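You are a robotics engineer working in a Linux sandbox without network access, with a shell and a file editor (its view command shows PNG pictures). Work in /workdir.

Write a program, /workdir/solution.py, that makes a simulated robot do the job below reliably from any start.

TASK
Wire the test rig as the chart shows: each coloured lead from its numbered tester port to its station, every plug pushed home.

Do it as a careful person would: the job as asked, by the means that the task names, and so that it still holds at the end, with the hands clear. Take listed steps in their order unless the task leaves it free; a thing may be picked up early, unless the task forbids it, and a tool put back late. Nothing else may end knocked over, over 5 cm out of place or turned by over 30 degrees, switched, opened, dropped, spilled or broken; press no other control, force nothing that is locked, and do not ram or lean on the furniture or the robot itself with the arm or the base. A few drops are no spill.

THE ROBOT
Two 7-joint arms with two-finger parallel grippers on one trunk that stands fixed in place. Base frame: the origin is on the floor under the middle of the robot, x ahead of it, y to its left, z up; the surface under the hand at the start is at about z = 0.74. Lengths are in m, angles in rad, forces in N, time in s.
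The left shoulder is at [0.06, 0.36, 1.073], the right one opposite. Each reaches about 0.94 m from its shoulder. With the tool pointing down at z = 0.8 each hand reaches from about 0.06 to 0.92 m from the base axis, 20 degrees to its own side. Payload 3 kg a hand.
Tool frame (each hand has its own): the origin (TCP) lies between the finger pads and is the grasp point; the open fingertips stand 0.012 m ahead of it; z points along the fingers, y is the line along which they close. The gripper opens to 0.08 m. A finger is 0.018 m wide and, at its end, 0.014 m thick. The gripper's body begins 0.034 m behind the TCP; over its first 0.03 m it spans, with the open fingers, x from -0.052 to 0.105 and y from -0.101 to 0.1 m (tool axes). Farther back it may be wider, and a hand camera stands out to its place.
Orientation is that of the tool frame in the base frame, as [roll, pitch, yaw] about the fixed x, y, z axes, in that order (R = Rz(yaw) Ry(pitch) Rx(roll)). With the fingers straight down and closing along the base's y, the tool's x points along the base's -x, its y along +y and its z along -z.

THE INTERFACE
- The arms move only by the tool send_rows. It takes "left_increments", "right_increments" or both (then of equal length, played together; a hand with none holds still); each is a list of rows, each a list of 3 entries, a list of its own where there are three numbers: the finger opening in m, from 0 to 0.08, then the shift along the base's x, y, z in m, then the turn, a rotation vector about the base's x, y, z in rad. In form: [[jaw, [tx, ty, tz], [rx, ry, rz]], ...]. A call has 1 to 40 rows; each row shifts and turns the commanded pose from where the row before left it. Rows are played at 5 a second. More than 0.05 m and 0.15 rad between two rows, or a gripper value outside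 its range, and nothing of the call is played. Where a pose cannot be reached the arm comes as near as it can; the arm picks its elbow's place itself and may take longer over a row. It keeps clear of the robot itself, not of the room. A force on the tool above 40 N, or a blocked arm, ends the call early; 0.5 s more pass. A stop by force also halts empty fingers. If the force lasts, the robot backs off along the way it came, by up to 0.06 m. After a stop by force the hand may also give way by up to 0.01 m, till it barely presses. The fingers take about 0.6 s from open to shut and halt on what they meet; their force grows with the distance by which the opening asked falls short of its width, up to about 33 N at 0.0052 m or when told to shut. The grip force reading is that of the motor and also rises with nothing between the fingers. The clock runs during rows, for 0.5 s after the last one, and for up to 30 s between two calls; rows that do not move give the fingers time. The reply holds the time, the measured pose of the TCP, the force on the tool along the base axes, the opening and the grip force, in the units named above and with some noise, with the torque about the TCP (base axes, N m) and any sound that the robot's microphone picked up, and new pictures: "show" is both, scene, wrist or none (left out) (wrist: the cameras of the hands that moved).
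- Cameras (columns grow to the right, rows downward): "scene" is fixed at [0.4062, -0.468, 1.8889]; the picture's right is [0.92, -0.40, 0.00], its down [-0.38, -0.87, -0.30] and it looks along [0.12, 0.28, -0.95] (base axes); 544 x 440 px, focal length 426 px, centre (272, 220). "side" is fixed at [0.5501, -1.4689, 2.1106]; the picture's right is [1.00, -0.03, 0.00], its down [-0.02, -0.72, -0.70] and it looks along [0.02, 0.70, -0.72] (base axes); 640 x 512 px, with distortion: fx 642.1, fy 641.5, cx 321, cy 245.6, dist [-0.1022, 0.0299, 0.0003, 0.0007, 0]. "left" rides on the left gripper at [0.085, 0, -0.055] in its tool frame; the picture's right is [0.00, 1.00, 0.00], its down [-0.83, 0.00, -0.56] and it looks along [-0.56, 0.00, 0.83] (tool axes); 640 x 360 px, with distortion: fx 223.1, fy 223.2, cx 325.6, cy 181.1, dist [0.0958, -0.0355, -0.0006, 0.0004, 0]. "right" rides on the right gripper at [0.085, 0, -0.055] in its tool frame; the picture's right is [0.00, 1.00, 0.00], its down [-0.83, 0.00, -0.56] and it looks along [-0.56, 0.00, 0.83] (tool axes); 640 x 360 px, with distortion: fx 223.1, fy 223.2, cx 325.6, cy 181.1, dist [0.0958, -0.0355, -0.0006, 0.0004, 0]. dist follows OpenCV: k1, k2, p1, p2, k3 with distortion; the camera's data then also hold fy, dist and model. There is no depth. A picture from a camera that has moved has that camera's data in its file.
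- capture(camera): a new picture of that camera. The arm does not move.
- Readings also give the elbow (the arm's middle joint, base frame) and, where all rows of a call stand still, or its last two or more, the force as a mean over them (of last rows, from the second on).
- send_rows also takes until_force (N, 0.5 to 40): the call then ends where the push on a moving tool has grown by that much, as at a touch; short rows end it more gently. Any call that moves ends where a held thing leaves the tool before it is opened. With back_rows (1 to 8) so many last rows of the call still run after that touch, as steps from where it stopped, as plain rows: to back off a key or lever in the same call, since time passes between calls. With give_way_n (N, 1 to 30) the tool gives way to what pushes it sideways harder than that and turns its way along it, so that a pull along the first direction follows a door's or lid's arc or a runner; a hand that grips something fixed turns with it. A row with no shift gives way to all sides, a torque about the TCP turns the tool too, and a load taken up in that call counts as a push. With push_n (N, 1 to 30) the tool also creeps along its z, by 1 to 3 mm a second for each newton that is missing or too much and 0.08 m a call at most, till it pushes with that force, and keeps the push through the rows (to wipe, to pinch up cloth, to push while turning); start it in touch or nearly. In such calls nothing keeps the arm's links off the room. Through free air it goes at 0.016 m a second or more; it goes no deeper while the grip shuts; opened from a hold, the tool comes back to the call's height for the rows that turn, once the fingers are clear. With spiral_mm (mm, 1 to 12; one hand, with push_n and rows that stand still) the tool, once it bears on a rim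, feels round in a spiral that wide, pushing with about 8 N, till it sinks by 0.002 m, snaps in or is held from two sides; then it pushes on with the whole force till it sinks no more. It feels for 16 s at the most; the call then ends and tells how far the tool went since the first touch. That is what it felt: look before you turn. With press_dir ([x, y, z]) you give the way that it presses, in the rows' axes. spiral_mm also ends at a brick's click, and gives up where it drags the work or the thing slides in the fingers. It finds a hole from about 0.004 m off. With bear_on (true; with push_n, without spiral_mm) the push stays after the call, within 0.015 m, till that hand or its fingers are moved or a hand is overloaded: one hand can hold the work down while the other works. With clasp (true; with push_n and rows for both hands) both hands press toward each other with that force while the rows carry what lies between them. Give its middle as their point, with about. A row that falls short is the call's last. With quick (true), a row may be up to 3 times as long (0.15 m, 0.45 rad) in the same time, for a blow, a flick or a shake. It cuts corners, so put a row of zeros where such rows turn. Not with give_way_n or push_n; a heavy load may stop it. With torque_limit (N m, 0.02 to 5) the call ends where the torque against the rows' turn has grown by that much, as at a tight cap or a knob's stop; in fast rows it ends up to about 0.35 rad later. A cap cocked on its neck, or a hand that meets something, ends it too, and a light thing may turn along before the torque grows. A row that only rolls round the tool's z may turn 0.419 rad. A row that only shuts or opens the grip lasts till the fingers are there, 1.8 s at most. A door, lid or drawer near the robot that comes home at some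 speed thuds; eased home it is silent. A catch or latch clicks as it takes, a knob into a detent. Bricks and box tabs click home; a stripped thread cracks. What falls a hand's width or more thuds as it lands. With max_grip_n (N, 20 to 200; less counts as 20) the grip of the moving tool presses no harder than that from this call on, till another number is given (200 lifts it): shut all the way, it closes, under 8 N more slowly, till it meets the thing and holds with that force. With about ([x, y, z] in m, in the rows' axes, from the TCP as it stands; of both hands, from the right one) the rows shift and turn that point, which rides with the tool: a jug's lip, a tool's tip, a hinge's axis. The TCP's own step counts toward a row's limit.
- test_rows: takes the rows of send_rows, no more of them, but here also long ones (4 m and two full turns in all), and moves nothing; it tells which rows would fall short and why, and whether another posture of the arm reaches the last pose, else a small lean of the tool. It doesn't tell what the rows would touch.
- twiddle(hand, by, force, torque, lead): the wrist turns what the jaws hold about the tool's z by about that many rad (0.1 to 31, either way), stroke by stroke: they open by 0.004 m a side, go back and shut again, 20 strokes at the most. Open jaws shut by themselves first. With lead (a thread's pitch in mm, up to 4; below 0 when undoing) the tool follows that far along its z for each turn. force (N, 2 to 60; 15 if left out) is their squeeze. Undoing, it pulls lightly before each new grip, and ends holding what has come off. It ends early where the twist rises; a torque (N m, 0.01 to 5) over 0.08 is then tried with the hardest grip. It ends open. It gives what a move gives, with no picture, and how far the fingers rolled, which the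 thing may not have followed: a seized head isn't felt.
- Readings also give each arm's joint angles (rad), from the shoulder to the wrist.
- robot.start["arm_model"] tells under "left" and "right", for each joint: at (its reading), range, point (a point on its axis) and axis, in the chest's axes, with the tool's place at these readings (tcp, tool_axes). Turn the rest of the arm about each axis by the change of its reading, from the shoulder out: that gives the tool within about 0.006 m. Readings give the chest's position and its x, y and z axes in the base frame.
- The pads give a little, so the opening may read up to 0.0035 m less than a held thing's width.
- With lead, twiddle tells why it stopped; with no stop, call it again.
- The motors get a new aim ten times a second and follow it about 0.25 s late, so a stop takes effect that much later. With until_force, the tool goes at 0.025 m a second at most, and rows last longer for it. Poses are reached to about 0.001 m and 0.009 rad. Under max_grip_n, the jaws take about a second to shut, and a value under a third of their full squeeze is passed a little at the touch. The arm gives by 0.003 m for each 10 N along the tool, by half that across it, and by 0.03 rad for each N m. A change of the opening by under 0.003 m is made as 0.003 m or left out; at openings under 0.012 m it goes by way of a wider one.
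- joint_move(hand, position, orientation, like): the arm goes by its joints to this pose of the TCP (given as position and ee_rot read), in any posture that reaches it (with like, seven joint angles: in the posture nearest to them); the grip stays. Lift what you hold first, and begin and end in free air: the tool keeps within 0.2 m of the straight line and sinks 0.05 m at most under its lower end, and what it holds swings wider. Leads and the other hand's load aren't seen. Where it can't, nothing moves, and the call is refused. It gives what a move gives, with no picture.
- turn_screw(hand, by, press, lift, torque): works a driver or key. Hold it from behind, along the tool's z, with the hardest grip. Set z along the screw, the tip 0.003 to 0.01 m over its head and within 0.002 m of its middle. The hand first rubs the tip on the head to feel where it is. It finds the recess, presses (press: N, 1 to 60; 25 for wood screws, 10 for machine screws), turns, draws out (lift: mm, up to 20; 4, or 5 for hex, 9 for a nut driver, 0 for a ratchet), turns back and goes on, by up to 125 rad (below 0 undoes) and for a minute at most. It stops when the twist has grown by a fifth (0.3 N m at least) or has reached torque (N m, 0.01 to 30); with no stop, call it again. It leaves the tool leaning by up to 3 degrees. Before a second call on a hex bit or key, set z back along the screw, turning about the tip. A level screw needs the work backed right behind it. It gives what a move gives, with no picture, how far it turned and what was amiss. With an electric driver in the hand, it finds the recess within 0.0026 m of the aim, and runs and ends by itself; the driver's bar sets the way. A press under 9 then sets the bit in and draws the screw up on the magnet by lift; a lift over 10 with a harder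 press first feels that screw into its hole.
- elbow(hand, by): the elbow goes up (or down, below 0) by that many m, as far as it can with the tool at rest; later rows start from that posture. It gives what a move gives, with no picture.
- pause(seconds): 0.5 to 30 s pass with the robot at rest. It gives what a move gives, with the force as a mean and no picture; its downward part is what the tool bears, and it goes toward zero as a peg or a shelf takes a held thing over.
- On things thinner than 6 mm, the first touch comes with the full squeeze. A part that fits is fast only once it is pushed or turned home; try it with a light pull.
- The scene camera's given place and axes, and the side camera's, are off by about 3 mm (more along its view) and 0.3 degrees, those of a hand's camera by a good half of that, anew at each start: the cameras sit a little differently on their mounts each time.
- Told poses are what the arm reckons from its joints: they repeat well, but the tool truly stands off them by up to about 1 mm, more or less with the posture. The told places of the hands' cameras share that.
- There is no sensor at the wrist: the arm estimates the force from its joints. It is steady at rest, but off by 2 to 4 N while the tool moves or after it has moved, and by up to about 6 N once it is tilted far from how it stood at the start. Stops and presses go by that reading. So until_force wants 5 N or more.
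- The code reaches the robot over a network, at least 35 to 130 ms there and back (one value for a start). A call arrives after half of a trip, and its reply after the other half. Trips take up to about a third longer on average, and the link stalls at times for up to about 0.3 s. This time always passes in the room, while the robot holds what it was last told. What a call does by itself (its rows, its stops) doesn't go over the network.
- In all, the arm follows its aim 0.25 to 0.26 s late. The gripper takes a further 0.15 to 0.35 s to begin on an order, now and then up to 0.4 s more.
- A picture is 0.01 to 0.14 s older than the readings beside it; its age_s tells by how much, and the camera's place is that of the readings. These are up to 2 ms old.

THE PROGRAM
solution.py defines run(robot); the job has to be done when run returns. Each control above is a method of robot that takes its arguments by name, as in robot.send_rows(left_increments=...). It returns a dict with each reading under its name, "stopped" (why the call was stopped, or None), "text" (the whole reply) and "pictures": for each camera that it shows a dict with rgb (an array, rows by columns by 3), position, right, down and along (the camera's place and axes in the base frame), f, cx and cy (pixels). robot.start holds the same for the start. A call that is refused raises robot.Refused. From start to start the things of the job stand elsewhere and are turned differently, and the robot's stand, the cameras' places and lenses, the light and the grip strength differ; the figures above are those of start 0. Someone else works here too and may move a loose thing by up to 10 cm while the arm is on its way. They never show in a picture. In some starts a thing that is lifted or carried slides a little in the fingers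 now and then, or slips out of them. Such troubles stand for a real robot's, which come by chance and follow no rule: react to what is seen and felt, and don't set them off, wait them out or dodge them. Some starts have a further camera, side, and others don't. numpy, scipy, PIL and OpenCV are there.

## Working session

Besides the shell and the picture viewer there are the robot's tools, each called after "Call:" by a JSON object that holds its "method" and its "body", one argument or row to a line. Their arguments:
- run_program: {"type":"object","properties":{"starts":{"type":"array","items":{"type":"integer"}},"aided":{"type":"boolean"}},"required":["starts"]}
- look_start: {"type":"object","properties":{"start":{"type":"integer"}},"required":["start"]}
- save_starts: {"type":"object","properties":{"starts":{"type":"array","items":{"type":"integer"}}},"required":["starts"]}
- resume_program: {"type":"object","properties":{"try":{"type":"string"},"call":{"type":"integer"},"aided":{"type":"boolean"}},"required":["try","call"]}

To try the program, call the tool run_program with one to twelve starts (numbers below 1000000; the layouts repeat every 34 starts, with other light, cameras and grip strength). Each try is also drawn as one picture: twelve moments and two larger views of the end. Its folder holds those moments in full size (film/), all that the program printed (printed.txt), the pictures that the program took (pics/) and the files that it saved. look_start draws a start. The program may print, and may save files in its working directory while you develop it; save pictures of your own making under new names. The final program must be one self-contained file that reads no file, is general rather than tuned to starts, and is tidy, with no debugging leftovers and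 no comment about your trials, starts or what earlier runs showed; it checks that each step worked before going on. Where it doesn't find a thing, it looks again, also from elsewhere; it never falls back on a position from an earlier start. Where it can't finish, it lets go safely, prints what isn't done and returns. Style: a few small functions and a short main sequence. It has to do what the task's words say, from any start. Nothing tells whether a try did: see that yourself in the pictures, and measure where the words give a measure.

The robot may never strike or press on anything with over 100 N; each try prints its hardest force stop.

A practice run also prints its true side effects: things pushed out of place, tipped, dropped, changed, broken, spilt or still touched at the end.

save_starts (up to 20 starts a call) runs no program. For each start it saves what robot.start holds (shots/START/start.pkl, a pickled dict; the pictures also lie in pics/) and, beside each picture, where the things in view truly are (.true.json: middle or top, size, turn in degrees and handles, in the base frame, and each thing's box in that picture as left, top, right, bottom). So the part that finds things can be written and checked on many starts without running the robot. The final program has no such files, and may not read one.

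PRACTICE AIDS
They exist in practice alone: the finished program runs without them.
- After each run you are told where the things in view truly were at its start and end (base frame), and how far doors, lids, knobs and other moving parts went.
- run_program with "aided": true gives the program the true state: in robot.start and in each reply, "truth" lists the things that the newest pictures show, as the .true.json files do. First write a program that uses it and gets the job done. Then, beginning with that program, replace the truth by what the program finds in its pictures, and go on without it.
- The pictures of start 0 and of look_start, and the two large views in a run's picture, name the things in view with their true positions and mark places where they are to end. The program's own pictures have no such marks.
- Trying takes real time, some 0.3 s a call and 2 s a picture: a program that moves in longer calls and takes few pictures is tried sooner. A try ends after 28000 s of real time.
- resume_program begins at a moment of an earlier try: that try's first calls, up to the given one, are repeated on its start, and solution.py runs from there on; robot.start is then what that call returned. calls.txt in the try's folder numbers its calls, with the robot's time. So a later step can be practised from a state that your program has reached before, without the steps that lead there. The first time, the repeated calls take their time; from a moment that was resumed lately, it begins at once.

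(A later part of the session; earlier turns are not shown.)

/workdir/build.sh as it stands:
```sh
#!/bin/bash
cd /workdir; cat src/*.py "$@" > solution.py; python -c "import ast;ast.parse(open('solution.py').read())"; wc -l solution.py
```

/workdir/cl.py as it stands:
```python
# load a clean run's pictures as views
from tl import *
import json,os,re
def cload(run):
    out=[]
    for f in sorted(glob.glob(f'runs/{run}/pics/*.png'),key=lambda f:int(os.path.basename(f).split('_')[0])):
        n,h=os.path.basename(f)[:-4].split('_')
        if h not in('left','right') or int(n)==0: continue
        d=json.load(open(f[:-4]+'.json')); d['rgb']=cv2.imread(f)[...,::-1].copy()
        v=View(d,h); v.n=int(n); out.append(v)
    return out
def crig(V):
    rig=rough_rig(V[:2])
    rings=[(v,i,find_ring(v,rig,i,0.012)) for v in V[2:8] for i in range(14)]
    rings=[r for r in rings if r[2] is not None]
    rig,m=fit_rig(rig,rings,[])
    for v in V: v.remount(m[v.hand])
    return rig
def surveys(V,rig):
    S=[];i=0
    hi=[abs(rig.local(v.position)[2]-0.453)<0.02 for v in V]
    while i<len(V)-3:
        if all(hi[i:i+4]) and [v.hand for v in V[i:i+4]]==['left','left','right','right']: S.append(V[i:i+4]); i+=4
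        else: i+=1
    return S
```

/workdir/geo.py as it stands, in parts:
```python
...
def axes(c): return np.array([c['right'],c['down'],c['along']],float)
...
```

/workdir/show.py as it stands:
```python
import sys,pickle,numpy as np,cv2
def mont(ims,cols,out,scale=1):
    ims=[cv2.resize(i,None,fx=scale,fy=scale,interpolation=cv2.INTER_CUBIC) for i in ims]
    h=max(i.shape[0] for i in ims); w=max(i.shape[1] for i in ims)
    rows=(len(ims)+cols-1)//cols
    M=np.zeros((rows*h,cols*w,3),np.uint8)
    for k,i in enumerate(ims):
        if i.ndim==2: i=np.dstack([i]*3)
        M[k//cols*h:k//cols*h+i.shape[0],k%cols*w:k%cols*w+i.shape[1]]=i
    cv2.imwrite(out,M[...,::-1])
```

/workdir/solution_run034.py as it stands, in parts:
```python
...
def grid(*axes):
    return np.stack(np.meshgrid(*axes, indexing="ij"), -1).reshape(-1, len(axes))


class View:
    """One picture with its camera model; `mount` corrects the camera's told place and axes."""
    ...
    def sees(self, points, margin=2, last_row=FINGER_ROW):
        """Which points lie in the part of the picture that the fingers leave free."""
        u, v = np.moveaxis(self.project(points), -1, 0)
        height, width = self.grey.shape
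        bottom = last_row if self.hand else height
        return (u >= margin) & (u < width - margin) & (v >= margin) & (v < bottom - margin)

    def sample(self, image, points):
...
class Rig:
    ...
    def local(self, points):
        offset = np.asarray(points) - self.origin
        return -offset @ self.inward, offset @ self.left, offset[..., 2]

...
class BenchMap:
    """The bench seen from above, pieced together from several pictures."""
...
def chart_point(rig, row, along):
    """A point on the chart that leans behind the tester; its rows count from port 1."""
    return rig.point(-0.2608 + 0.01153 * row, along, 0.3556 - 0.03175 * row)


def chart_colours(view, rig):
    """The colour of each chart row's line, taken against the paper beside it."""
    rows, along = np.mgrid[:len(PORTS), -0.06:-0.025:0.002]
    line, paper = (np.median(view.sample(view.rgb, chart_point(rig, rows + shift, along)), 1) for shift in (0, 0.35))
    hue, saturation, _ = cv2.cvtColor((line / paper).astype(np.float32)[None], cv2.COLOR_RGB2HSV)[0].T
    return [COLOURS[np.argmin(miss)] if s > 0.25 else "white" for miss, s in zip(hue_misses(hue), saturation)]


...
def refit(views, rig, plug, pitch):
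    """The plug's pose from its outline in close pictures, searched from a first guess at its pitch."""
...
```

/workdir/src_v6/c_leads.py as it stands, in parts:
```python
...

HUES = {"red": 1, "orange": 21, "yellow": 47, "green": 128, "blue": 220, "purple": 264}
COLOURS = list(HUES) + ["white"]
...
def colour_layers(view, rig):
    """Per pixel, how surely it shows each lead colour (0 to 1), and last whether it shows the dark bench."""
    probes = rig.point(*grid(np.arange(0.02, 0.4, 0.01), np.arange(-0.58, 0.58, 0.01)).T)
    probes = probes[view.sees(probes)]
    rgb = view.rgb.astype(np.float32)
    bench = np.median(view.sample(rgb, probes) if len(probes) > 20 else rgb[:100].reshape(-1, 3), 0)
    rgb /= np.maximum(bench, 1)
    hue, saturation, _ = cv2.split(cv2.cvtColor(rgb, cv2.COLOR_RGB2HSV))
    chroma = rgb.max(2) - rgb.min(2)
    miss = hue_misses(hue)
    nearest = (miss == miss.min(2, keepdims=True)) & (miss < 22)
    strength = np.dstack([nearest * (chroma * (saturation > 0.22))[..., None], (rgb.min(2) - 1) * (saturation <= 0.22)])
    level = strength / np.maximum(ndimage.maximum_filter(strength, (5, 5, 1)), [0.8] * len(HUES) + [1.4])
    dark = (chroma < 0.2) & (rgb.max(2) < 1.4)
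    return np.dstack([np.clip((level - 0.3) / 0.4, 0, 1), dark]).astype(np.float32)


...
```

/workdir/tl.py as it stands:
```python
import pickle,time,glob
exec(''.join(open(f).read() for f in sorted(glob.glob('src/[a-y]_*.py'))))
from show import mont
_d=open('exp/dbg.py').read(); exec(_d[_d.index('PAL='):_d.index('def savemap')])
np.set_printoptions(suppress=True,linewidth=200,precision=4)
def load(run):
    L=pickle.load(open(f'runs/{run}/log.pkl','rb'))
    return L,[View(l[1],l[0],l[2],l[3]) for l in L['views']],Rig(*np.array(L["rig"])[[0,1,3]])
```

```bash
cd /workdir; cat > t26.py <<'E'
import pickle,numpy as np,cv2
R=pickle.load(open('colstat.pkl','rb'))
R=[r for r in R if len(r[3])]
cast=np.array([np.median(r[3][:,2]/r[3][:,0]) for r in R]); o=np.argsort(cast)
rows=[]
for k in o:
    H=np.roll(R[k][2],30); row=np.sqrt(H/np.percentile(H,99)).clip(0,1)*255
    rows.append(row)
im=cv2.resize(np.array(rows).astype(np.uint8),None,fx=4,fy=4,interpolation=cv2.INTER_NEAREST); im=cv2.cvtColor(im,cv2.COLOR_GRAY2BGR)
for b in(339,11,34,69,106,150,198,242,286): x=((b+30)%360)*4; cv2.line(im,(x,0),(x,len(im)),(0,0,255),1)
cv2.imwrite('v/a.png',im)
print('cast',np.percentile(cast,[0,2,10,50,90,98,100]).round(2))
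mx=np.array([r[3].max() for r in R]); print('bench max',np.percentile(mx,[0,10,50,90,98,100]))
mn=np.array([r[3].min() for r in R]); print('bench min',np.percentile(mn,[0,10,50,90,98,100]))
ws=np.array([np.percentile(r[4][:,0],80) if len(r[4]) else np.nan for r in R]); print('white sat',np.nanpercentile(ws,[0,10,50,90,98,100]).round(2))
for k in np.argsort(-np.nan_to_num(ws))[:8]: print(R[k][:2],ws[k].round(2),np.median(R[k][3],0))
wl=np.array([np.median(r[4][:,1]) if len(r[4]) else np.nan for r in R]); print('white level',np.nanpercentile(wl,[0,2,10,50,90,100]).round(2), np.isnan(wl).sum())
E
python t26.py
```

```text
cast [0.83 0.9  0.93 1.02 1.15 1.21 1.36]
bench max [ 54.76757812  66.9453125   80.99316406  95.53798828 103.85876953
 115.13769531]
bench min [43.23046875 50.96308594 62.15478516 74.20200195 81.37490234 87.62304688]
white sat [0.03 0.04 0.06 0.12 0.18 0.25]
('035_start228', 'left') 0.25 [ 74.19824  75.23047 101.05151]
('021_start40', 'left') 0.23 [60.268066 64.075195 71.31738 ]
('034_start214', 'right') 0.2 [58.313477 59.09082  63.05664 ]
('020_start19', 'right') 0.19 [72.002686 80.71875  91.09961 ]
('033_start210', 'right') 0.18 [67.09375 71.70703 77.07178]
('033_start211', 'right') 0.17 [68.296875 68.15625  69.437744]
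('033_start210', 'left') 0.17 [56.871094 59.4375   63.948242]
('021_start40', 'right') 0.17 [60.95508  64.825195 72.29468 ]
white level [2.05 2.2  2.38 2.72 2.95 3.15] 0
```

View /workdir/v/a.png

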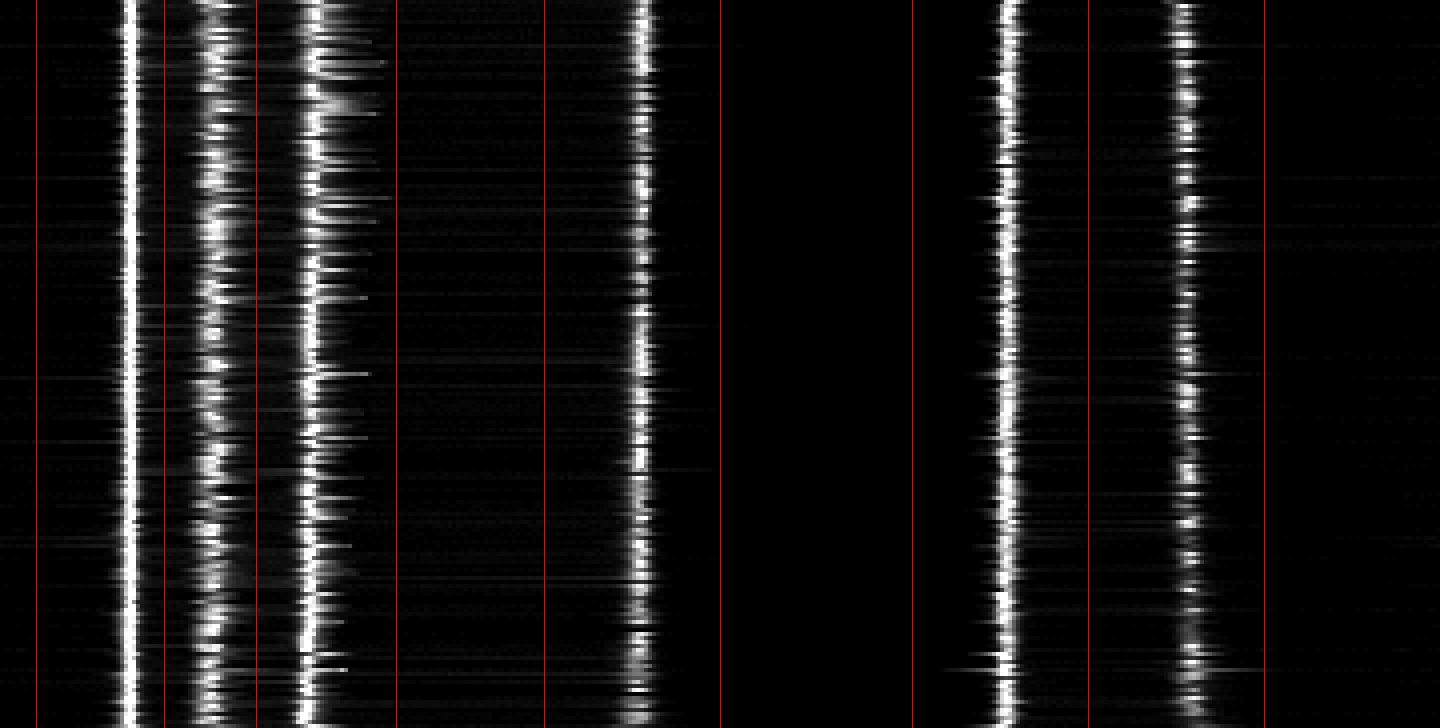

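```bash
cd /workdir; cp -r src src_v7; python - <<'E'
p='src/c_leads.py'; s=open(p).read()
s=s.replace('"orange": 21, "yellow": 47','"orange": 23, "yellow": 51')
old='''    strength = np.dstack([nearest * (chroma * (saturation > 0.22))[..., None], (rgb.min(2) - 1) * (saturation <= 0.22)])
'''
new='''    pale = (saturation <= 0.22) | (view.rgb.min(2) > 185)  # overexposed white has lost the camera's colour cast
    strength = np.dstack([nearest * (chroma * ~pale)[..., None], (rgb.min(2) - 1) * pale])
'''
assert old in s; s=s.replace(old,new); open(p,'w').write(s)
E
cat > t27.py <<'E'
# old vs new colour layers on recorded close looks, surveys and charts
from cl import *
from multiprocessing import Pool
import sys
OLD={}; exec(''.join(open(f).read() for f in sorted(glob.glob('src_v7/[a-y]_*.py'))),OLD)
def one(run):
    V=cload(run); rig=crig(V); S=surveys(V,rig); res=[]
    ch=[v for v in V[:14] if rig.local(v.position)[2]>0.42 and v.axes[2,2]>-0.999 and rig.local(v.position)[0]<0.2]
    c=[chart_colours(ch[0],rig),OLD['chart_colours'](ch[0],rig)]
    rows, along = np.mgrid[:7, -0.06:-0.025:0.002]
    line, paper = (np.median(ch[0].sample(ch[0].rgb, chart_point(rig, rows + shift, along)), 1) for shift in (0, 0.35))
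    hue=cv2.cvtColor((line / paper).astype(np.float32)[None], cv2.COLOR_RGB2HSV)[0].T[0]
    for s in (S[5],):
        for B in (BenchMap,OLD['BenchMap']):
            M=B(s,rig); res.append([sorted([round(float(p.score),2) for p in M.plugs[c]]) for c in COLOURS])
    n=[sum(map(len,r)) for r in res]; m=[min(x for c in r for x in c) for r in res]
    print(run,c[0]==c[1],hue[[4,5]].round(),n,m,flush=True)
if __name__=='__main__':
    cv2.setNumThreads(1)
    with Pool(2) as p: p.map(one,sys.argv[1:],1)
E
export OMP_NUM_THREADS=1 OPENBLAS_NUM_THREADS=1; time timeout 560 python t27.py $(cd runs; ls -d 033_* 034_* 035_*) 021_start40 020_start19
```

```text
033_start201 True [27. 50.] [14, 14] [0.94, 0.94]
033_start200 True [26. 51.] [14, 14] [0.96, 0.96]
033_start202 True [28. 55.] [14, 14] [0.94, 0.94]
033_start203 True [24. 50.] [14, 14] [0.91, 0.91]
033_start204 True [26. 51.] [14, 14] [0.93, 0.93]
033_start205 True [25. 50.] [14, 14] [0.93, 0.93]
033_start206 True [27. 52.] [13, 13] [0.96, 0.96]
033_start207 True [24. 50.] [13, 13] [0.93, 0.93]
033_start209 True [25. 50.] [13, 13] [0.96, 0.96]
033_start208 True [26. 52.] [14, 14] [0.94, 0.94]
033_start210 True [25. 50.] [13, 13] [0.95, 0.95]
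033_start211 True [25. 50.] [12, 12] [0.94, 0.94]
034_start212 True [26. 50.] [13, 13] [0.93, 0.93]
034_start213 True [25. 50.] [12, 12] [0.95, 0.95]
034_start214 True [24. 50.] [13, 13] [0.95, 0.95]
034_start215 True [28. 56.] [14, 14] [0.93, 0.93]
034_start216 True [25. 50.] [14, 14] [0.94, 0.89]
034_start217 True [25. 50.] [13, 13] [0.94, 0.94]
034_start218 True [26. 50.] [12, 12] [0.86, 0.86]
034_start219 True [25. 49.] [14, 14] [0.94, 0.94]
034_start221 True [27. 52.] [14, 14] [0.95, 0.95]
034_start220 True [26. 51.] [14, 14] [0.94, 0.94]
034_start222 True [26. 50.] [14, 14] [0.94, 0.94]
034_start223 True [26. 51.] [14, 14] [0.95, 0.95]
035_start225 True [28. 54.] [14, 14] [0.95, 0.95]
035_start224 True [26. 51.] [14, 14] [0.94, 0.94]
035_start227 True [27. 53.] [13, 13] [0.95, 0.95]
035_start226 True [26. 51.] [13, 13] [0.96, 0.96]
035_start229 True [24. 50.] [14, 14] [0.95, 0.95]
035_start228 True [27. 52.] [14, 13] [0.93, 0.93]
035_start230 True [25. 50.] [14, 14] [0.94, 0.94]
035_start231 True [26. 51.] [14, 14] [0.94, 0.94]
035_start232 True [26. 52.] [14, 14] [0.94, 0.94]
035_start233 True [26. 50.] [14, 14] [0.94, 0.94]
035_start234 True [29. 54.] [14, 14] [0.94, 0.94]
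035_start235 True [30. 56.] [14, 14] [0.94, 0.94]
021_start40 True [24. 50.] [14, 14] [0.93, 0.93]
020_start19 True [24. 50.] [14, 14] [0.95, 0.95]
real	2m29.831s
user	4m19.530s
sys	0m19.748s
```

```bash
cd /workdir; cat > t28.py <<'E'
from cl import *
OLD={}; exec(''.join(open(f).read() for f in sorted(glob.glob('src_v7/[a-y]_*.py'))),OLD)
V=cload('035_start228'); rig=crig(V); S=surveys(V,rig)
for k in (14,15,16,17,31,48):
    M=BenchMap(S[k],rig); n=S[k][-1].n; close=[v for v in V if v.n>n][:2]
    tcp=close[1].position+close[1].axes[2]*0.16
    p=min(M.plugs['white'],key=lambda p:np.linalg.norm((p.centre-tcp)[:2]))
    print(k,[round(float(q.score),2) for q in M.plugs['white']],'yellow',len(M.plugs['yellow']),'refit new',round(float(refit(close,rig,p,0).score),2),'old',round(float(OLD['refit'](close,rig,p,0).score),2))
E
python t28.py
```

```text
14 [0.96, 0.93] yellow 0 refit new 0.94 old 0.21
15 [0.97, 0.92] yellow 0 refit new 0.94 old 0.41
16 [0.96, 0.93] yellow 0 refit new 0.93 old 0.23
17 [0.95, 0.93] yellow 0 refit new 0.94 old 0.36
31 [0.96, 0.94] yellow 0 refit new 0.86 old 0.14
48 [0.97, 0.97] yellow 0 refit new 0.94 old 0.07
```

Call:
{"method": "save_starts", "body": {
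  "starts": [300,301,302,303,304,305,306,307,308,309,310,311,312,313,314,315,316,317,318,319]
}}

```text
shots/300: start.pkl, pics/000_scene.true.json, pics/000_right.true.json, pics/000_left.true.json, pics/000_side.true.json
shots/301: start.pkl, pics/000_scene.true.json, pics/000_right.true.json, pics/000_left.true.json, pics/000_side.true.json
shots/302: start.pkl, pics/000_scene.true.json, pics/000_right.true.json, pics/000_left.true.json, pics/000_side.true.json
shots/303: start.pkl, pics/000_scene.true.json, pics/000_right.true.json, pics/000_left.true.json, pics/000_side.true.json
shots/304: start.pkl, pics/000_scene.true.json, pics/000_right.true.json, pics/000_left.true.json, pics/000_side.true.json
shots/305: start.pkl, pics/000_scene.true.json, pics/000_right.true.json, pics/000_left.true.json, pics/000_side.true.json
shots/306: start.pkl, pics/000_scene.true.json, pics/000_right.true.json, pics/000_left.true.json, pics/000_side.true.json
shots/307: start.pkl, pics/000_scene.true.json, pics/000_right.true.json, pics/000_left.true.json, pics/000_side.true.json
shots/308: start.pkl, pics/000_scene.true.json, pics/000_right.true.json, pics/000_left.true.json, pics/000_side.true.json
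shots/309: start.pkl, pics/000_scene.true.json, pics/000_right.true.json, pics/000_left.true.json, pics/000_side.true.json
shots/310: start.pkl, pics/000_scene.true.json, pics/000_right.true.json, pics/000_left.true.json, pics/000_side.true.json
shots/311: start.pkl, pics/000_scene.true.json, pics/000_right.true.json, pics/000_left.true.json, pics/000_side.true.json
shots/312: start.pkl, pics/000_scene.true.json, pics/000_right.true.json, pics/000_left.true.json, pics/000_side.true.json
shots/313: start.pkl, pics/000_scene.true.json, pics/000_right.true.json, pics/000_left.true.json, pics/000_side.true.json
shots/314: start.pkl, pics/000_scene.true.json, pics/000_right.true.json, pics/000_left.true.json, pics/000_side.true.json
shots/315: start.pkl, pics/000_scene.true.json, pics/000_right.true.json, pics/000_left.true.json, pics/000_side.true.json
shots/316: start.pkl, pics/000_scene.true.json, pics/000_right.true.json, pics/000_left.true.json, pics/000_side.true.json
shots/317: start.pkl, pics/000_scene.true.json, pics/000_right.true.json, pics/000_left.true.json, pics/000_side.true.json
shots/318: start.pkl, pics/000_scene.true.json, pics/000_right.true.json, pics/000_left.true.json, pics/000_side.true.json
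shots/319: start.pkl, pics/000_scene.true.json, pics/000_right.true.json, pics/000_left.true.json, pics/000_side.true.json
```

Call:
{"method": "save_starts", "body": {
  "starts": [320,321,322,323,324,325,326,327,328,329,330,331,332,333,334,335,336,337,338,339]
}}

```text
shots/320: start.pkl, pics/000_scene.true.json, pics/000_right.true.json, pics/000_left.true.json, pics/000_side.true.json
shots/321: start.pkl, pics/000_scene.true.json, pics/000_right.true.json, pics/000_left.true.json, pics/000_side.true.json
shots/322: start.pkl, pics/000_scene.true.json, pics/000_right.true.json, pics/000_left.true.json, pics/000_side.true.json
shots/323: start.pkl, pics/000_scene.true.json, pics/000_right.true.json, pics/000_left.true.json, pics/000_side.true.json
shots/324: start.pkl, pics/000_scene.true.json, pics/000_right.true.json, pics/000_left.true.json, pics/000_side.true.json
shots/325: start.pkl, pics/000_scene.true.json, pics/000_right.true.json, pics/000_left.true.json, pics/000_side.true.json
shots/326: start.pkl, pics/000_scene.true.json, pics/000_right.true.json, pics/000_left.true.json, pics/000_side.true.json
shots/327: start.pkl, pics/000_scene.true.json, pics/000_right.true.json, pics/000_left.true.json, pics/000_side.true.json
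shots/328: start.pkl, pics/000_scene.true.json, pics/000_right.true.json, pics/000_left.true.json, pics/000_side.true.json
shots/329: start.pkl, pics/000_scene.true.json, pics/000_right.true.json, pics/000_left.true.json, pics/000_side.true.json
shots/330: start.pkl, pics/000_scene.true.json, pics/000_right.true.json, pics/000_left.true.json, pics/000_side.true.json
shots/331: start.pkl, pics/000_scene.true.json, pics/000_right.true.json, pics/000_left.true.json, pics/000_side.true.json
shots/332: start.pkl, pics/000_scene.true.json, pics/000_right.true.json, pics/000_left.true.json, pics/000_side.true.json
shots/333: start.pkl, pics/000_scene.true.json, pics/000_right.true.json, pics/000_left.true.json, pics/000_side.true.json
shots/334: start.pkl, pics/000_scene.true.json, pics/000_right.true.json, pics/000_left.true.json, pics/000_side.true.json
shots/335: start.pkl, pics/000_scene.true.json, pics/000_right.true.json, pics/000_left.true.json, pics/000_side.true.json
shots/336: start.pkl, pics/000_scene.true.json, pics/000_right.true.json, pics/000_left.true.json, pics/000_side.true.json
shots/337: start.pkl, pics/000_scene.true.json, pics/000_right.true.json, pics/000_left.true.json, pics/000_side.true.json
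shots/338: start.pkl, pics/000_scene.true.json, pics/000_right.true.json, pics/000_left.true.json, pics/000_side.true.json
shots/339: start.pkl, pics/000_scene.true.json, pics/000_right.true.json, pics/000_left.true.json, pics/000_side.true.json
```

Call:
{"method": "save_starts", "body": {
  "starts": [340,341,342,343,344,345,346,347,348,349,350,351,352,353,354,355,356,357,358,359]
}}

```text
shots/340: start.pkl, pics/000_scene.true.json, pics/000_right.true.json, pics/000_left.true.json, pics/000_side.true.json
shots/341: start.pkl, pics/000_scene.true.json, pics/000_right.true.json, pics/000_left.true.json, pics/000_side.true.json
shots/342: start.pkl, pics/000_scene.true.json, pics/000_right.true.json, pics/000_left.true.json, pics/000_side.true.json
shots/343: start.pkl, pics/000_scene.true.json, pics/000_right.true.json, pics/000_left.true.json, pics/000_side.true.json
shots/344: start.pkl, pics/000_scene.true.json, pics/000_right.true.json, pics/000_left.true.json, pics/000_side.true.json
shots/345: start.pkl, pics/000_scene.true.json, pics/000_right.true.json, pics/000_left.true.json, pics/000_side.true.json
shots/346: start.pkl, pics/000_scene.true.json, pics/000_right.true.json, pics/000_left.true.json, pics/000_side.true.json
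shots/347: start.pkl, pics/000_scene.true.json, pics/000_right.true.json, pics/000_left.true.json, pics/000_side.true.json
shots/348: start.pkl, pics/000_scene.true.json, pics/000_right.true.json, pics/000_left.true.json, pics/000_side.true.json
shots/349: start.pkl, pics/000_scene.true.json, pics/000_right.true.json, pics/000_left.true.json, pics/000_side.true.json
shots/350: start.pkl, pics/000_scene.true.json, pics/000_right.true.json, pics/000_left.true.json, pics/000_side.true.json
shots/351: start.pkl, pics/000_scene.true.json, pics/000_right.true.json, pics/000_left.true.json, pics/000_side.true.json
shots/352: start.pkl, pics/000_scene.true.json, pics/000_right.true.json, pics/000_left.true.json, pics/000_side.true.json
shots/353: start.pkl, pics/000_scene.true.json, pics/000_right.true.json, pics/000_left.true.json, pics/000_side.true.json
shots/354: start.pkl, pics/000_scene.true.json, pics/000_right.true.json, pics/000_left.true.json, pics/000_side.true.json
shots/355: start.pkl, pics/000_scene.true.json, pics/000_right.true.json, pics/000_left.true.json, pics/000_side.true.json
shots/356: start.pkl, pics/000_scene.true.json, pics/000_right.true.json, pics/000_left.true.json, pics/000_side.true.json
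shots/357: start.pkl, pics/000_scene.true.json, pics/000_right.true.json, pics/000_left.true.json, pics/000_side.true.json
shots/358: start.pkl, pics/000_scene.true.json, pics/000_right.true.json, pics/000_left.true.json, pics/000_side.true.json
shots/359: start.pkl, pics/000_scene.true.json, pics/000_right.true.json, pics/000_left.true.json, pics/000_side.true.json
```

Call:
{"method": "save_starts", "body": {
  "starts": [360,361,362,363,364,365,366,367,368,369,370,371,372,373,374,375,376,377,378,379]
}}

```text
shots/360: start.pkl, pics/000_scene.true.json, pics/000_right.true.json, pics/000_left.true.json, pics/000_side.true.json
shots/361: start.pkl, pics/000_scene.true.json, pics/000_right.true.json, pics/000_left.true.json, pics/000_side.true.json
shots/362: start.pkl, pics/000_scene.true.json, pics/000_right.true.json, pics/000_left.true.json, pics/000_side.true.json
shots/363: start.pkl, pics/000_scene.true.json, pics/000_right.true.json, pics/000_left.true.json, pics/000_side.true.json
shots/364: start.pkl, pics/000_scene.true.json, pics/000_right.true.json, pics/000_left.true.json, pics/000_side.true.json
shots/365: start.pkl, pics/000_scene.true.json, pics/000_right.true.json, pics/000_left.true.json, pics/000_side.true.json
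shots/366: start.pkl, pics/000_scene.true.json, pics/000_right.true.json, pics/000_left.true.json, pics/000_side.true.json
shots/367: start.pkl, pics/000_scene.true.json, pics/000_right.true.json, pics/000_left.true.json, pics/000_side.true.json
shots/368: start.pkl, pics/000_scene.true.json, pics/000_right.true.json, pics/000_left.true.json, pics/000_side.true.json
shots/369: start.pkl, pics/000_scene.true.json, pics/000_right.true.json, pics/000_left.true.json, pics/000_side.true.json
shots/370: start.pkl, pics/000_scene.true.json, pics/000_right.true.json, pics/000_left.true.json, pics/000_side.true.json
shots/371: start.pkl, pics/000_scene.true.json, pics/000_right.true.json, pics/000_left.true.json, pics/000_side.true.json
shots/372: start.pkl, pics/000_scene.true.json, pics/000_right.true.json, pics/000_left.true.json, pics/000_side.true.json
shots/373: start.pkl, pics/000_scene.true.json, pics/000_right.true.json, pics/000_left.true.json, pics/000_side.true.json
shots/374: start.pkl, pics/000_scene.true.json, pics/000_right.true.json, pics/000_left.true.json, pics/000_side.true.json
shots/375: start.pkl, pics/000_scene.true.json, pics/000_right.true.json, pics/000_left.true.json, pics/000_side.true.json
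shots/376: start.pkl, pics/000_scene.true.json, pics/000_right.true.json, pics/000_left.true.json, pics/000_side.true.json
shots/377: start.pkl, pics/000_scene.true.json, pics/000_right.true.json, pics/000_left.true.json, pics/000_side.true.json
shots/378: start.pkl, pics/000_scene.true.json, pics/000_right.true.json, pics/000_left.true.json, pics/000_side.true.json
shots/379: start.pkl, pics/000_scene.true.json, pics/000_right.true.json, pics/000_left.true.json, pics/000_side.true.json
```

Call:
{"method": "save_starts", "body": {
  "starts": [380,381,382,383,384,385,386,387,388,389,390,391,392,393,394,395,396,397,398,399]
}}

```text
shots/380: start.pkl, pics/000_scene.true.json, pics/000_right.true.json, pics/000_left.true.json, pics/000_side.true.json
shots/381: start.pkl, pics/000_scene.true.json, pics/000_right.true.json, pics/000_left.true.json, pics/000_side.true.json
shots/382: start.pkl, pics/000_scene.true.json, pics/000_right.true.json, pics/000_left.true.json, pics/000_side.true.json
shots/383: start.pkl, pics/000_scene.true.json, pics/000_right.true.json, pics/000_left.true.json, pics/000_side.true.json
shots/384: start.pkl, pics/000_scene.true.json, pics/000_right.true.json, pics/000_left.true.json, pics/000_side.true.json
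shots/385: start.pkl, pics/000_scene.true.json, pics/000_right.true.json, pics/000_left.true.json, pics/000_side.true.json
shots/386: start.pkl, pics/000_scene.true.json, pics/000_right.true.json, pics/000_left.true.json, pics/000_side.true.json
shots/387: start.pkl, pics/000_scene.true.json, pics/000_right.true.json, pics/000_left.true.json, pics/000_side.true.json
shots/388: start.pkl, pics/000_scene.true.json, pics/000_right.true.json, pics/000_left.true.json, pics/000_side.true.json
shots/389: start.pkl, pics/000_scene.true.json, pics/000_right.true.json, pics/000_left.true.json, pics/000_side.true.json
shots/390: start.pkl, pics/000_scene.true.json, pics/000_right.true.json, pics/000_left.true.json, pics/000_side.true.json
shots/391: start.pkl, pics/000_scene.true.json, pics/000_right.true.json, pics/000_left.true.json, pics/000_side.true.json
shots/392: start.pkl, pics/000_scene.true.json, pics/000_right.true.json, pics/000_left.true.json, pics/000_side.true.json
shots/393: start.pkl, pics/000_scene.true.json, pics/000_right.true.json, pics/000_left.true.json, pics/000_side.true.json
shots/394: start.pkl, pics/000_scene.true.json, pics/000_right.true.json, pics/000_left.true.json, pics/000_side.true.json
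shots/395: start.pkl, pics/000_scene.true.json, pics/000_right.true.json, pics/000_left.true.json, pics/000_side.true.json
shots/396: start.pkl, pics/000_scene.true.json, pics/000_right.true.json, pics/000_left.true.json, pics/000_side.true.json
shots/397: start.pkl, pics/000_scene.true.json, pics/000_right.true.json, pics/000_left.true.json, pics/000_side.true.json
shots/398: start.pkl, pics/000_scene.true.json, pics/000_right.true.json, pics/000_left.true.json, pics/000_side.true.json
shots/399: start.pkl, pics/000_scene.true.json, pics/000_right.true.json, pics/000_left.true.json, pics/000_side.true.json
```

Call:
{"method": "save_starts", "body": {
  "starts": [400,401,402,403,404,405,406,407,408,409,410,411,412,413,414,415,416,417,418,419]
}}

```text
shots/400: start.pkl, pics/000_scene.true.json, pics/000_right.true.json, pics/000_left.true.json, pics/000_side.true.json
shots/401: start.pkl, pics/000_scene.true.json, pics/000_right.true.json, pics/000_left.true.json, pics/000_side.true.json
shots/402: start.pkl, pics/000_scene.true.json, pics/000_right.true.json, pics/000_left.true.json, pics/000_side.true.json
shots/403: start.pkl, pics/000_scene.true.json, pics/000_right.true.json, pics/000_left.true.json, pics/000_side.true.json
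shots/404: start.pkl, pics/000_scene.true.json, pics/000_right.true.json, pics/000_left.true.json, pics/000_side.true.json
shots/405: start.pkl, pics/000_scene.true.json, pics/000_right.true.json, pics/000_left.true.json, pics/000_side.true.json
shots/406: start.pkl, pics/000_scene.true.json, pics/000_right.true.json, pics/000_left.true.json, pics/000_side.true.json
shots/407: start.pkl, pics/000_scene.true.json, pics/000_right.true.json, pics/000_left.true.json, pics/000_side.true.json
shots/408: start.pkl, pics/000_scene.true.json, pics/000_right.true.json, pics/000_left.true.json, pics/000_side.true.json
shots/409: start.pkl, pics/000_scene.true.json, pics/000_right.true.json, pics/000_left.true.json, pics/000_side.true.json
shots/410: start.pkl, pics/000_scene.true.json, pics/000_right.true.json, pics/000_left.true.json, pics/000_side.true.json
shots/411: start.pkl, pics/000_scene.true.json, pics/000_right.true.json, pics/000_left.true.json, pics/000_side.true.json
shots/412: start.pkl, pics/000_scene.true.json, pics/000_right.true.json, pics/000_left.true.json, pics/000_side.true.json
shots/413: start.pkl, pics/000_scene.true.json, pics/000_right.true.json, pics/000_left.true.json, pics/000_side.true.json
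shots/414: start.pkl, pics/000_scene.true.json, pics/000_right.true.json, pics/000_left.true.json, pics/000_side.true.json
shots/415: start.pkl, pics/000_scene.true.json, pics/000_right.true.json, pics/000_left.true.json, pics/000_side.true.json
shots/416: start.pkl, pics/000_scene.true.json, pics/000_right.true.json, pics/000_left.true.json, pics/000_side.true.json
shots/417: start.pkl, pics/000_scene.true.json, pics/000_right.true.json, pics/000_left.true.json, pics/000_side.true.json
shots/418: start.pkl, pics/000_scene.true.json, pics/000_right.true.json, pics/000_left.true.json, pics/000_side.true.json
shots/419: start.pkl, pics/000_scene.true.json, pics/000_right.true.json, pics/000_left.true.json, pics/000_side.true.json
```

Call:
{"method": "save_starts", "body": {
  "starts": [420,421,422,423,424,425,426,427,428,429,430,431,432,433,434,435,436,437,438,439]
}}

```text
shots/420: start.pkl, pics/000_scene.true.json, pics/000_right.true.json, pics/000_left.true.json, pics/000_side.true.json
shots/421: start.pkl, pics/000_scene.true.json, pics/000_right.true.json, pics/000_left.true.json, pics/000_side.true.json
shots/422: start.pkl, pics/000_scene.true.json, pics/000_right.true.json, pics/000_left.true.json, pics/000_side.true.json
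shots/423: start.pkl, pics/000_scene.true.json, pics/000_right.true.json, pics/000_left.true.json, pics/000_side.true.json
shots/424: start.pkl, pics/000_scene.true.json, pics/000_right.true.json, pics/000_left.true.json, pics/000_side.true.json
shots/425: start.pkl, pics/000_scene.true.json, pics/000_right.true.json, pics/000_left.true.json, pics/000_side.true.json
shots/426: start.pkl, pics/000_scene.true.json, pics/000_right.true.json, pics/000_left.true.json, pics/000_side.true.json
shots/427: start.pkl, pics/000_scene.true.json, pics/000_right.true.json, pics/000_left.true.json, pics/000_side.true.json
shots/428: start.pkl, pics/000_scene.true.json, pics/000_right.true.json, pics/000_left.true.json, pics/000_side.true.json
shots/429: start.pkl, pics/000_scene.true.json, pics/000_right.true.json, pics/000_left.true.json, pics/000_side.true.json
shots/430: start.pkl, pics/000_scene.true.json, pics/000_right.true.json, pics/000_left.true.json, pics/000_side.true.json
shots/431: start.pkl, pics/000_scene.true.json, pics/000_right.true.json, pics/000_left.true.json, pics/000_side.true.json
shots/432: start.pkl, pics/000_scene.true.json, pics/000_right.true.json, pics/000_left.true.json, pics/000_side.true.json
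shots/433: start.pkl, pics/000_scene.true.json, pics/000_right.true.json, pics/000_left.true.json, pics/000_side.true.json
shots/434: start.pkl, pics/000_scene.true.json, pics/000_right.true.json, pics/000_left.true.json, pics/000_side.true.json
shots/435: start.pkl, pics/000_scene.true.json, pics/000_right.true.json, pics/000_left.true.json, pics/000_side.true.json
shots/436: start.pkl, pics/000_scene.true.json, pics/000_right.true.json, pics/000_left.true.json, pics/000_side.true.json
shots/437: start.pkl, pics/000_scene.true.json, pics/000_right.true.json, pics/000_left.true.json, pics/000_side.true.json
shots/438: start.pkl, pics/000_scene.true.json, pics/000_right.true.json, pics/000_left.true.json, pics/000_side.true.json
shots/439: start.pkl, pics/000_scene.true.json, pics/000_right.true.json, pics/000_left.true.json, pics/000_side.true.json
```

Call:
{"method": "save_starts", "body": {
  "starts": [440,441,442,443,444,445,446,447,448,449,450,451,452,453,454,455,456,457,458,459]
}}

```text
shots/440: start.pkl, pics/000_scene.true.json, pics/000_right.true.json, pics/000_left.true.json, pics/000_side.true.json
shots/441: start.pkl, pics/000_scene.true.json, pics/000_right.true.json, pics/000_left.true.json, pics/000_side.true.json
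shots/442: start.pkl, pics/000_scene.true.json, pics/000_right.true.json, pics/000_left.true.json, pics/000_side.true.json
shots/443: start.pkl, pics/000_scene.true.json, pics/000_right.true.json, pics/000_left.true.json, pics/000_side.true.json
shots/444: start.pkl, pics/000_scene.true.json, pics/000_right.true.json, pics/000_left.true.json, pics/000_side.true.json
shots/445: start.pkl, pics/000_scene.true.json, pics/000_right.true.json, pics/000_left.true.json, pics/000_side.true.json
shots/446: start.pkl, pics/000_scene.true.json, pics/000_right.true.json, pics/000_left.true.json, pics/000_side.true.json
shots/447: start.pkl, pics/000_scene.true.json, pics/000_right.true.json, pics/000_left.true.json, pics/000_side.true.json
shots/448: start.pkl, pics/000_scene.true.json, pics/000_right.true.json, pics/000_left.true.json, pics/000_side.true.json
shots/449: start.pkl, pics/000_scene.true.json, pics/000_right.true.json, pics/000_left.true.json, pics/000_side.true.json
shots/450: start.pkl, pics/000_scene.true.json, pics/000_right.true.json, pics/000_left.true.json, pics/000_side.true.json
shots/451: start.pkl, pics/000_scene.true.json, pics/000_right.true.json, pics/000_left.true.json, pics/000_side.true.json
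shots/452: start.pkl, pics/000_scene.true.json, pics/000_right.true.json, pics/000_left.true.json, pics/000_side.true.json
shots/453: start.pkl, pics/000_scene.true.json, pics/000_right.true.json, pics/000_left.true.json, pics/000_side.true.json
shots/454: start.pkl, pics/000_scene.true.json, pics/000_right.true.json, pics/000_left.true.json, pics/000_side.true.json
shots/455: start.pkl, pics/000_scene.true.json, pics/000_right.true.json, pics/000_left.true.json, pics/000_side.true.json
shots/456: start.pkl, pics/000_scene.true.json, pics/000_right.true.json, pics/000_left.true.json, pics/000_side.true.json
shots/457: start.pkl, pics/000_scene.true.json, pics/000_right.true.json, pics/000_left.true.json, pics/000_side.true.json
shots/458: start.pkl, pics/000_scene.true.json, pics/000_right.true.json, pics/000_left.true.json, pics/000_side.true.json
shots/459: start.pkl, pics/000_scene.true.json, pics/000_right.true.json, pics/000_left.true.json, pics/000_side.true.json
```

```bash
cd /workdir; cat > t29.py <<'E'
from tl import *
import json,os
def stats(d):
    out=[]
    for h in('left','right'):
        j=json.load(open(f'{d}/pics/000_{h}.json')); j['rgb']=cv2.imread(f'{d}/pics/000_{h}.png')[...,::-1].copy(); v=View(j,h)
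        P=grid(np.arange(0.38,0.72,0.01),np.arange(-0.6,0.4,0.01),[0.74]); P=P[v.sees(P)]
        raw=v.rgb.astype(np.float32)
        b=np.median(v.sample(raw,P),0) if len(P)>20 else np.full(3,np.nan)
        hp=v.grey-cv2.GaussianBlur(v.grey,(0,0),1.2)
        noise=np.median(abs(v.sample(hp,P)))/b.mean()*100 if len(P)>20 else np.nan
        g1=np.hypot(*np.gradient(cv2.GaussianBlur(v.grey,(0,0),0.5)))[238:]; g2=np.hypot(*np.gradient(cv2.GaussianBlur(v.grey,(0,0),2.5)))[238:]
        out.append([b[2]/b[0],b[1]/np.sqrt(b[0]*b[2]),b.max(),noise,np.percentile(g1,99.7)/np.percentile(g2,99.7),(raw.max(2)>252).mean()*100])
    return out
old=sorted(glob.glob('runs/03[2-5]_*')); new=[f'shots/{i}' for i in range(300,460)]
O=np.array([stats(d) for d in old if os.path.exists(d+'/pics/000_left.json')]); N=np.array([stats(d) for d in new])
for k,name in enumerate(['blue/red','green','bright','noise','sharp','clip%']):
    x=N[...,k]; o=np.argsort(np.nan_to_num(x,nan=np.nanmedian(x)).ravel())
    f=lambda i:'%d%s:%.2f'%(300+i//2,'LR'[i%2],x.ravel()[i])
    print(name,'| tried',np.nanpercentile(O[...,k],[0,100]).round(2) if len(O) else '','| low',*map(f,o[:4]),'| high',*map(f,o[::-1][:5]))
E
python t29.py
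```

```text
blue/red | tried [0.89 1.36] | low 311L:0.78 332R:0.82 443L:0.82 449L:0.85 | high 418R:1.26 446R:1.22 371L:1.20 392L:1.20 340L:1.20
green | tried [0.87 1.02] | low 427L:0.95 444L:0.96 316R:0.96 369L:0.96 | high 337L:1.03 425L:1.03 450R:1.02 435L:1.02 450L:1.02
bright | tried [ 53.98 103.72] | low 436L:32.64 332L:47.42 391R:48.76 450R:50.21 | high 356L:113.26 426R:100.26 405R:96.25 354L:96.08 444R:93.49
noise | tried [0.45 1.87] | low 356L:0.46 378R:0.47 319R:0.47 328L:0.48 | high 380R:2.22 395L:2.20 450R:2.06 437L:2.04 329L:2.01
sharp | tried [2.09 3.69] | low 435L:2.05 400R:2.06 441L:2.07 328L:2.07 | high 329L:3.81 415L:3.79 332L:3.73 458L:3.71 427R:3.69
clip% | tried [0.   4.25] | low 316L:0.00 317R:0.00 320L:0.00 327R:0.00 | high 458L:7.00 367R:6.29 356L:5.12 331R:3.48 331L:3.17
```

```bash
cd /workdir; ./build.sh exp/dbg.py
```

```text
1301 solution.py
```

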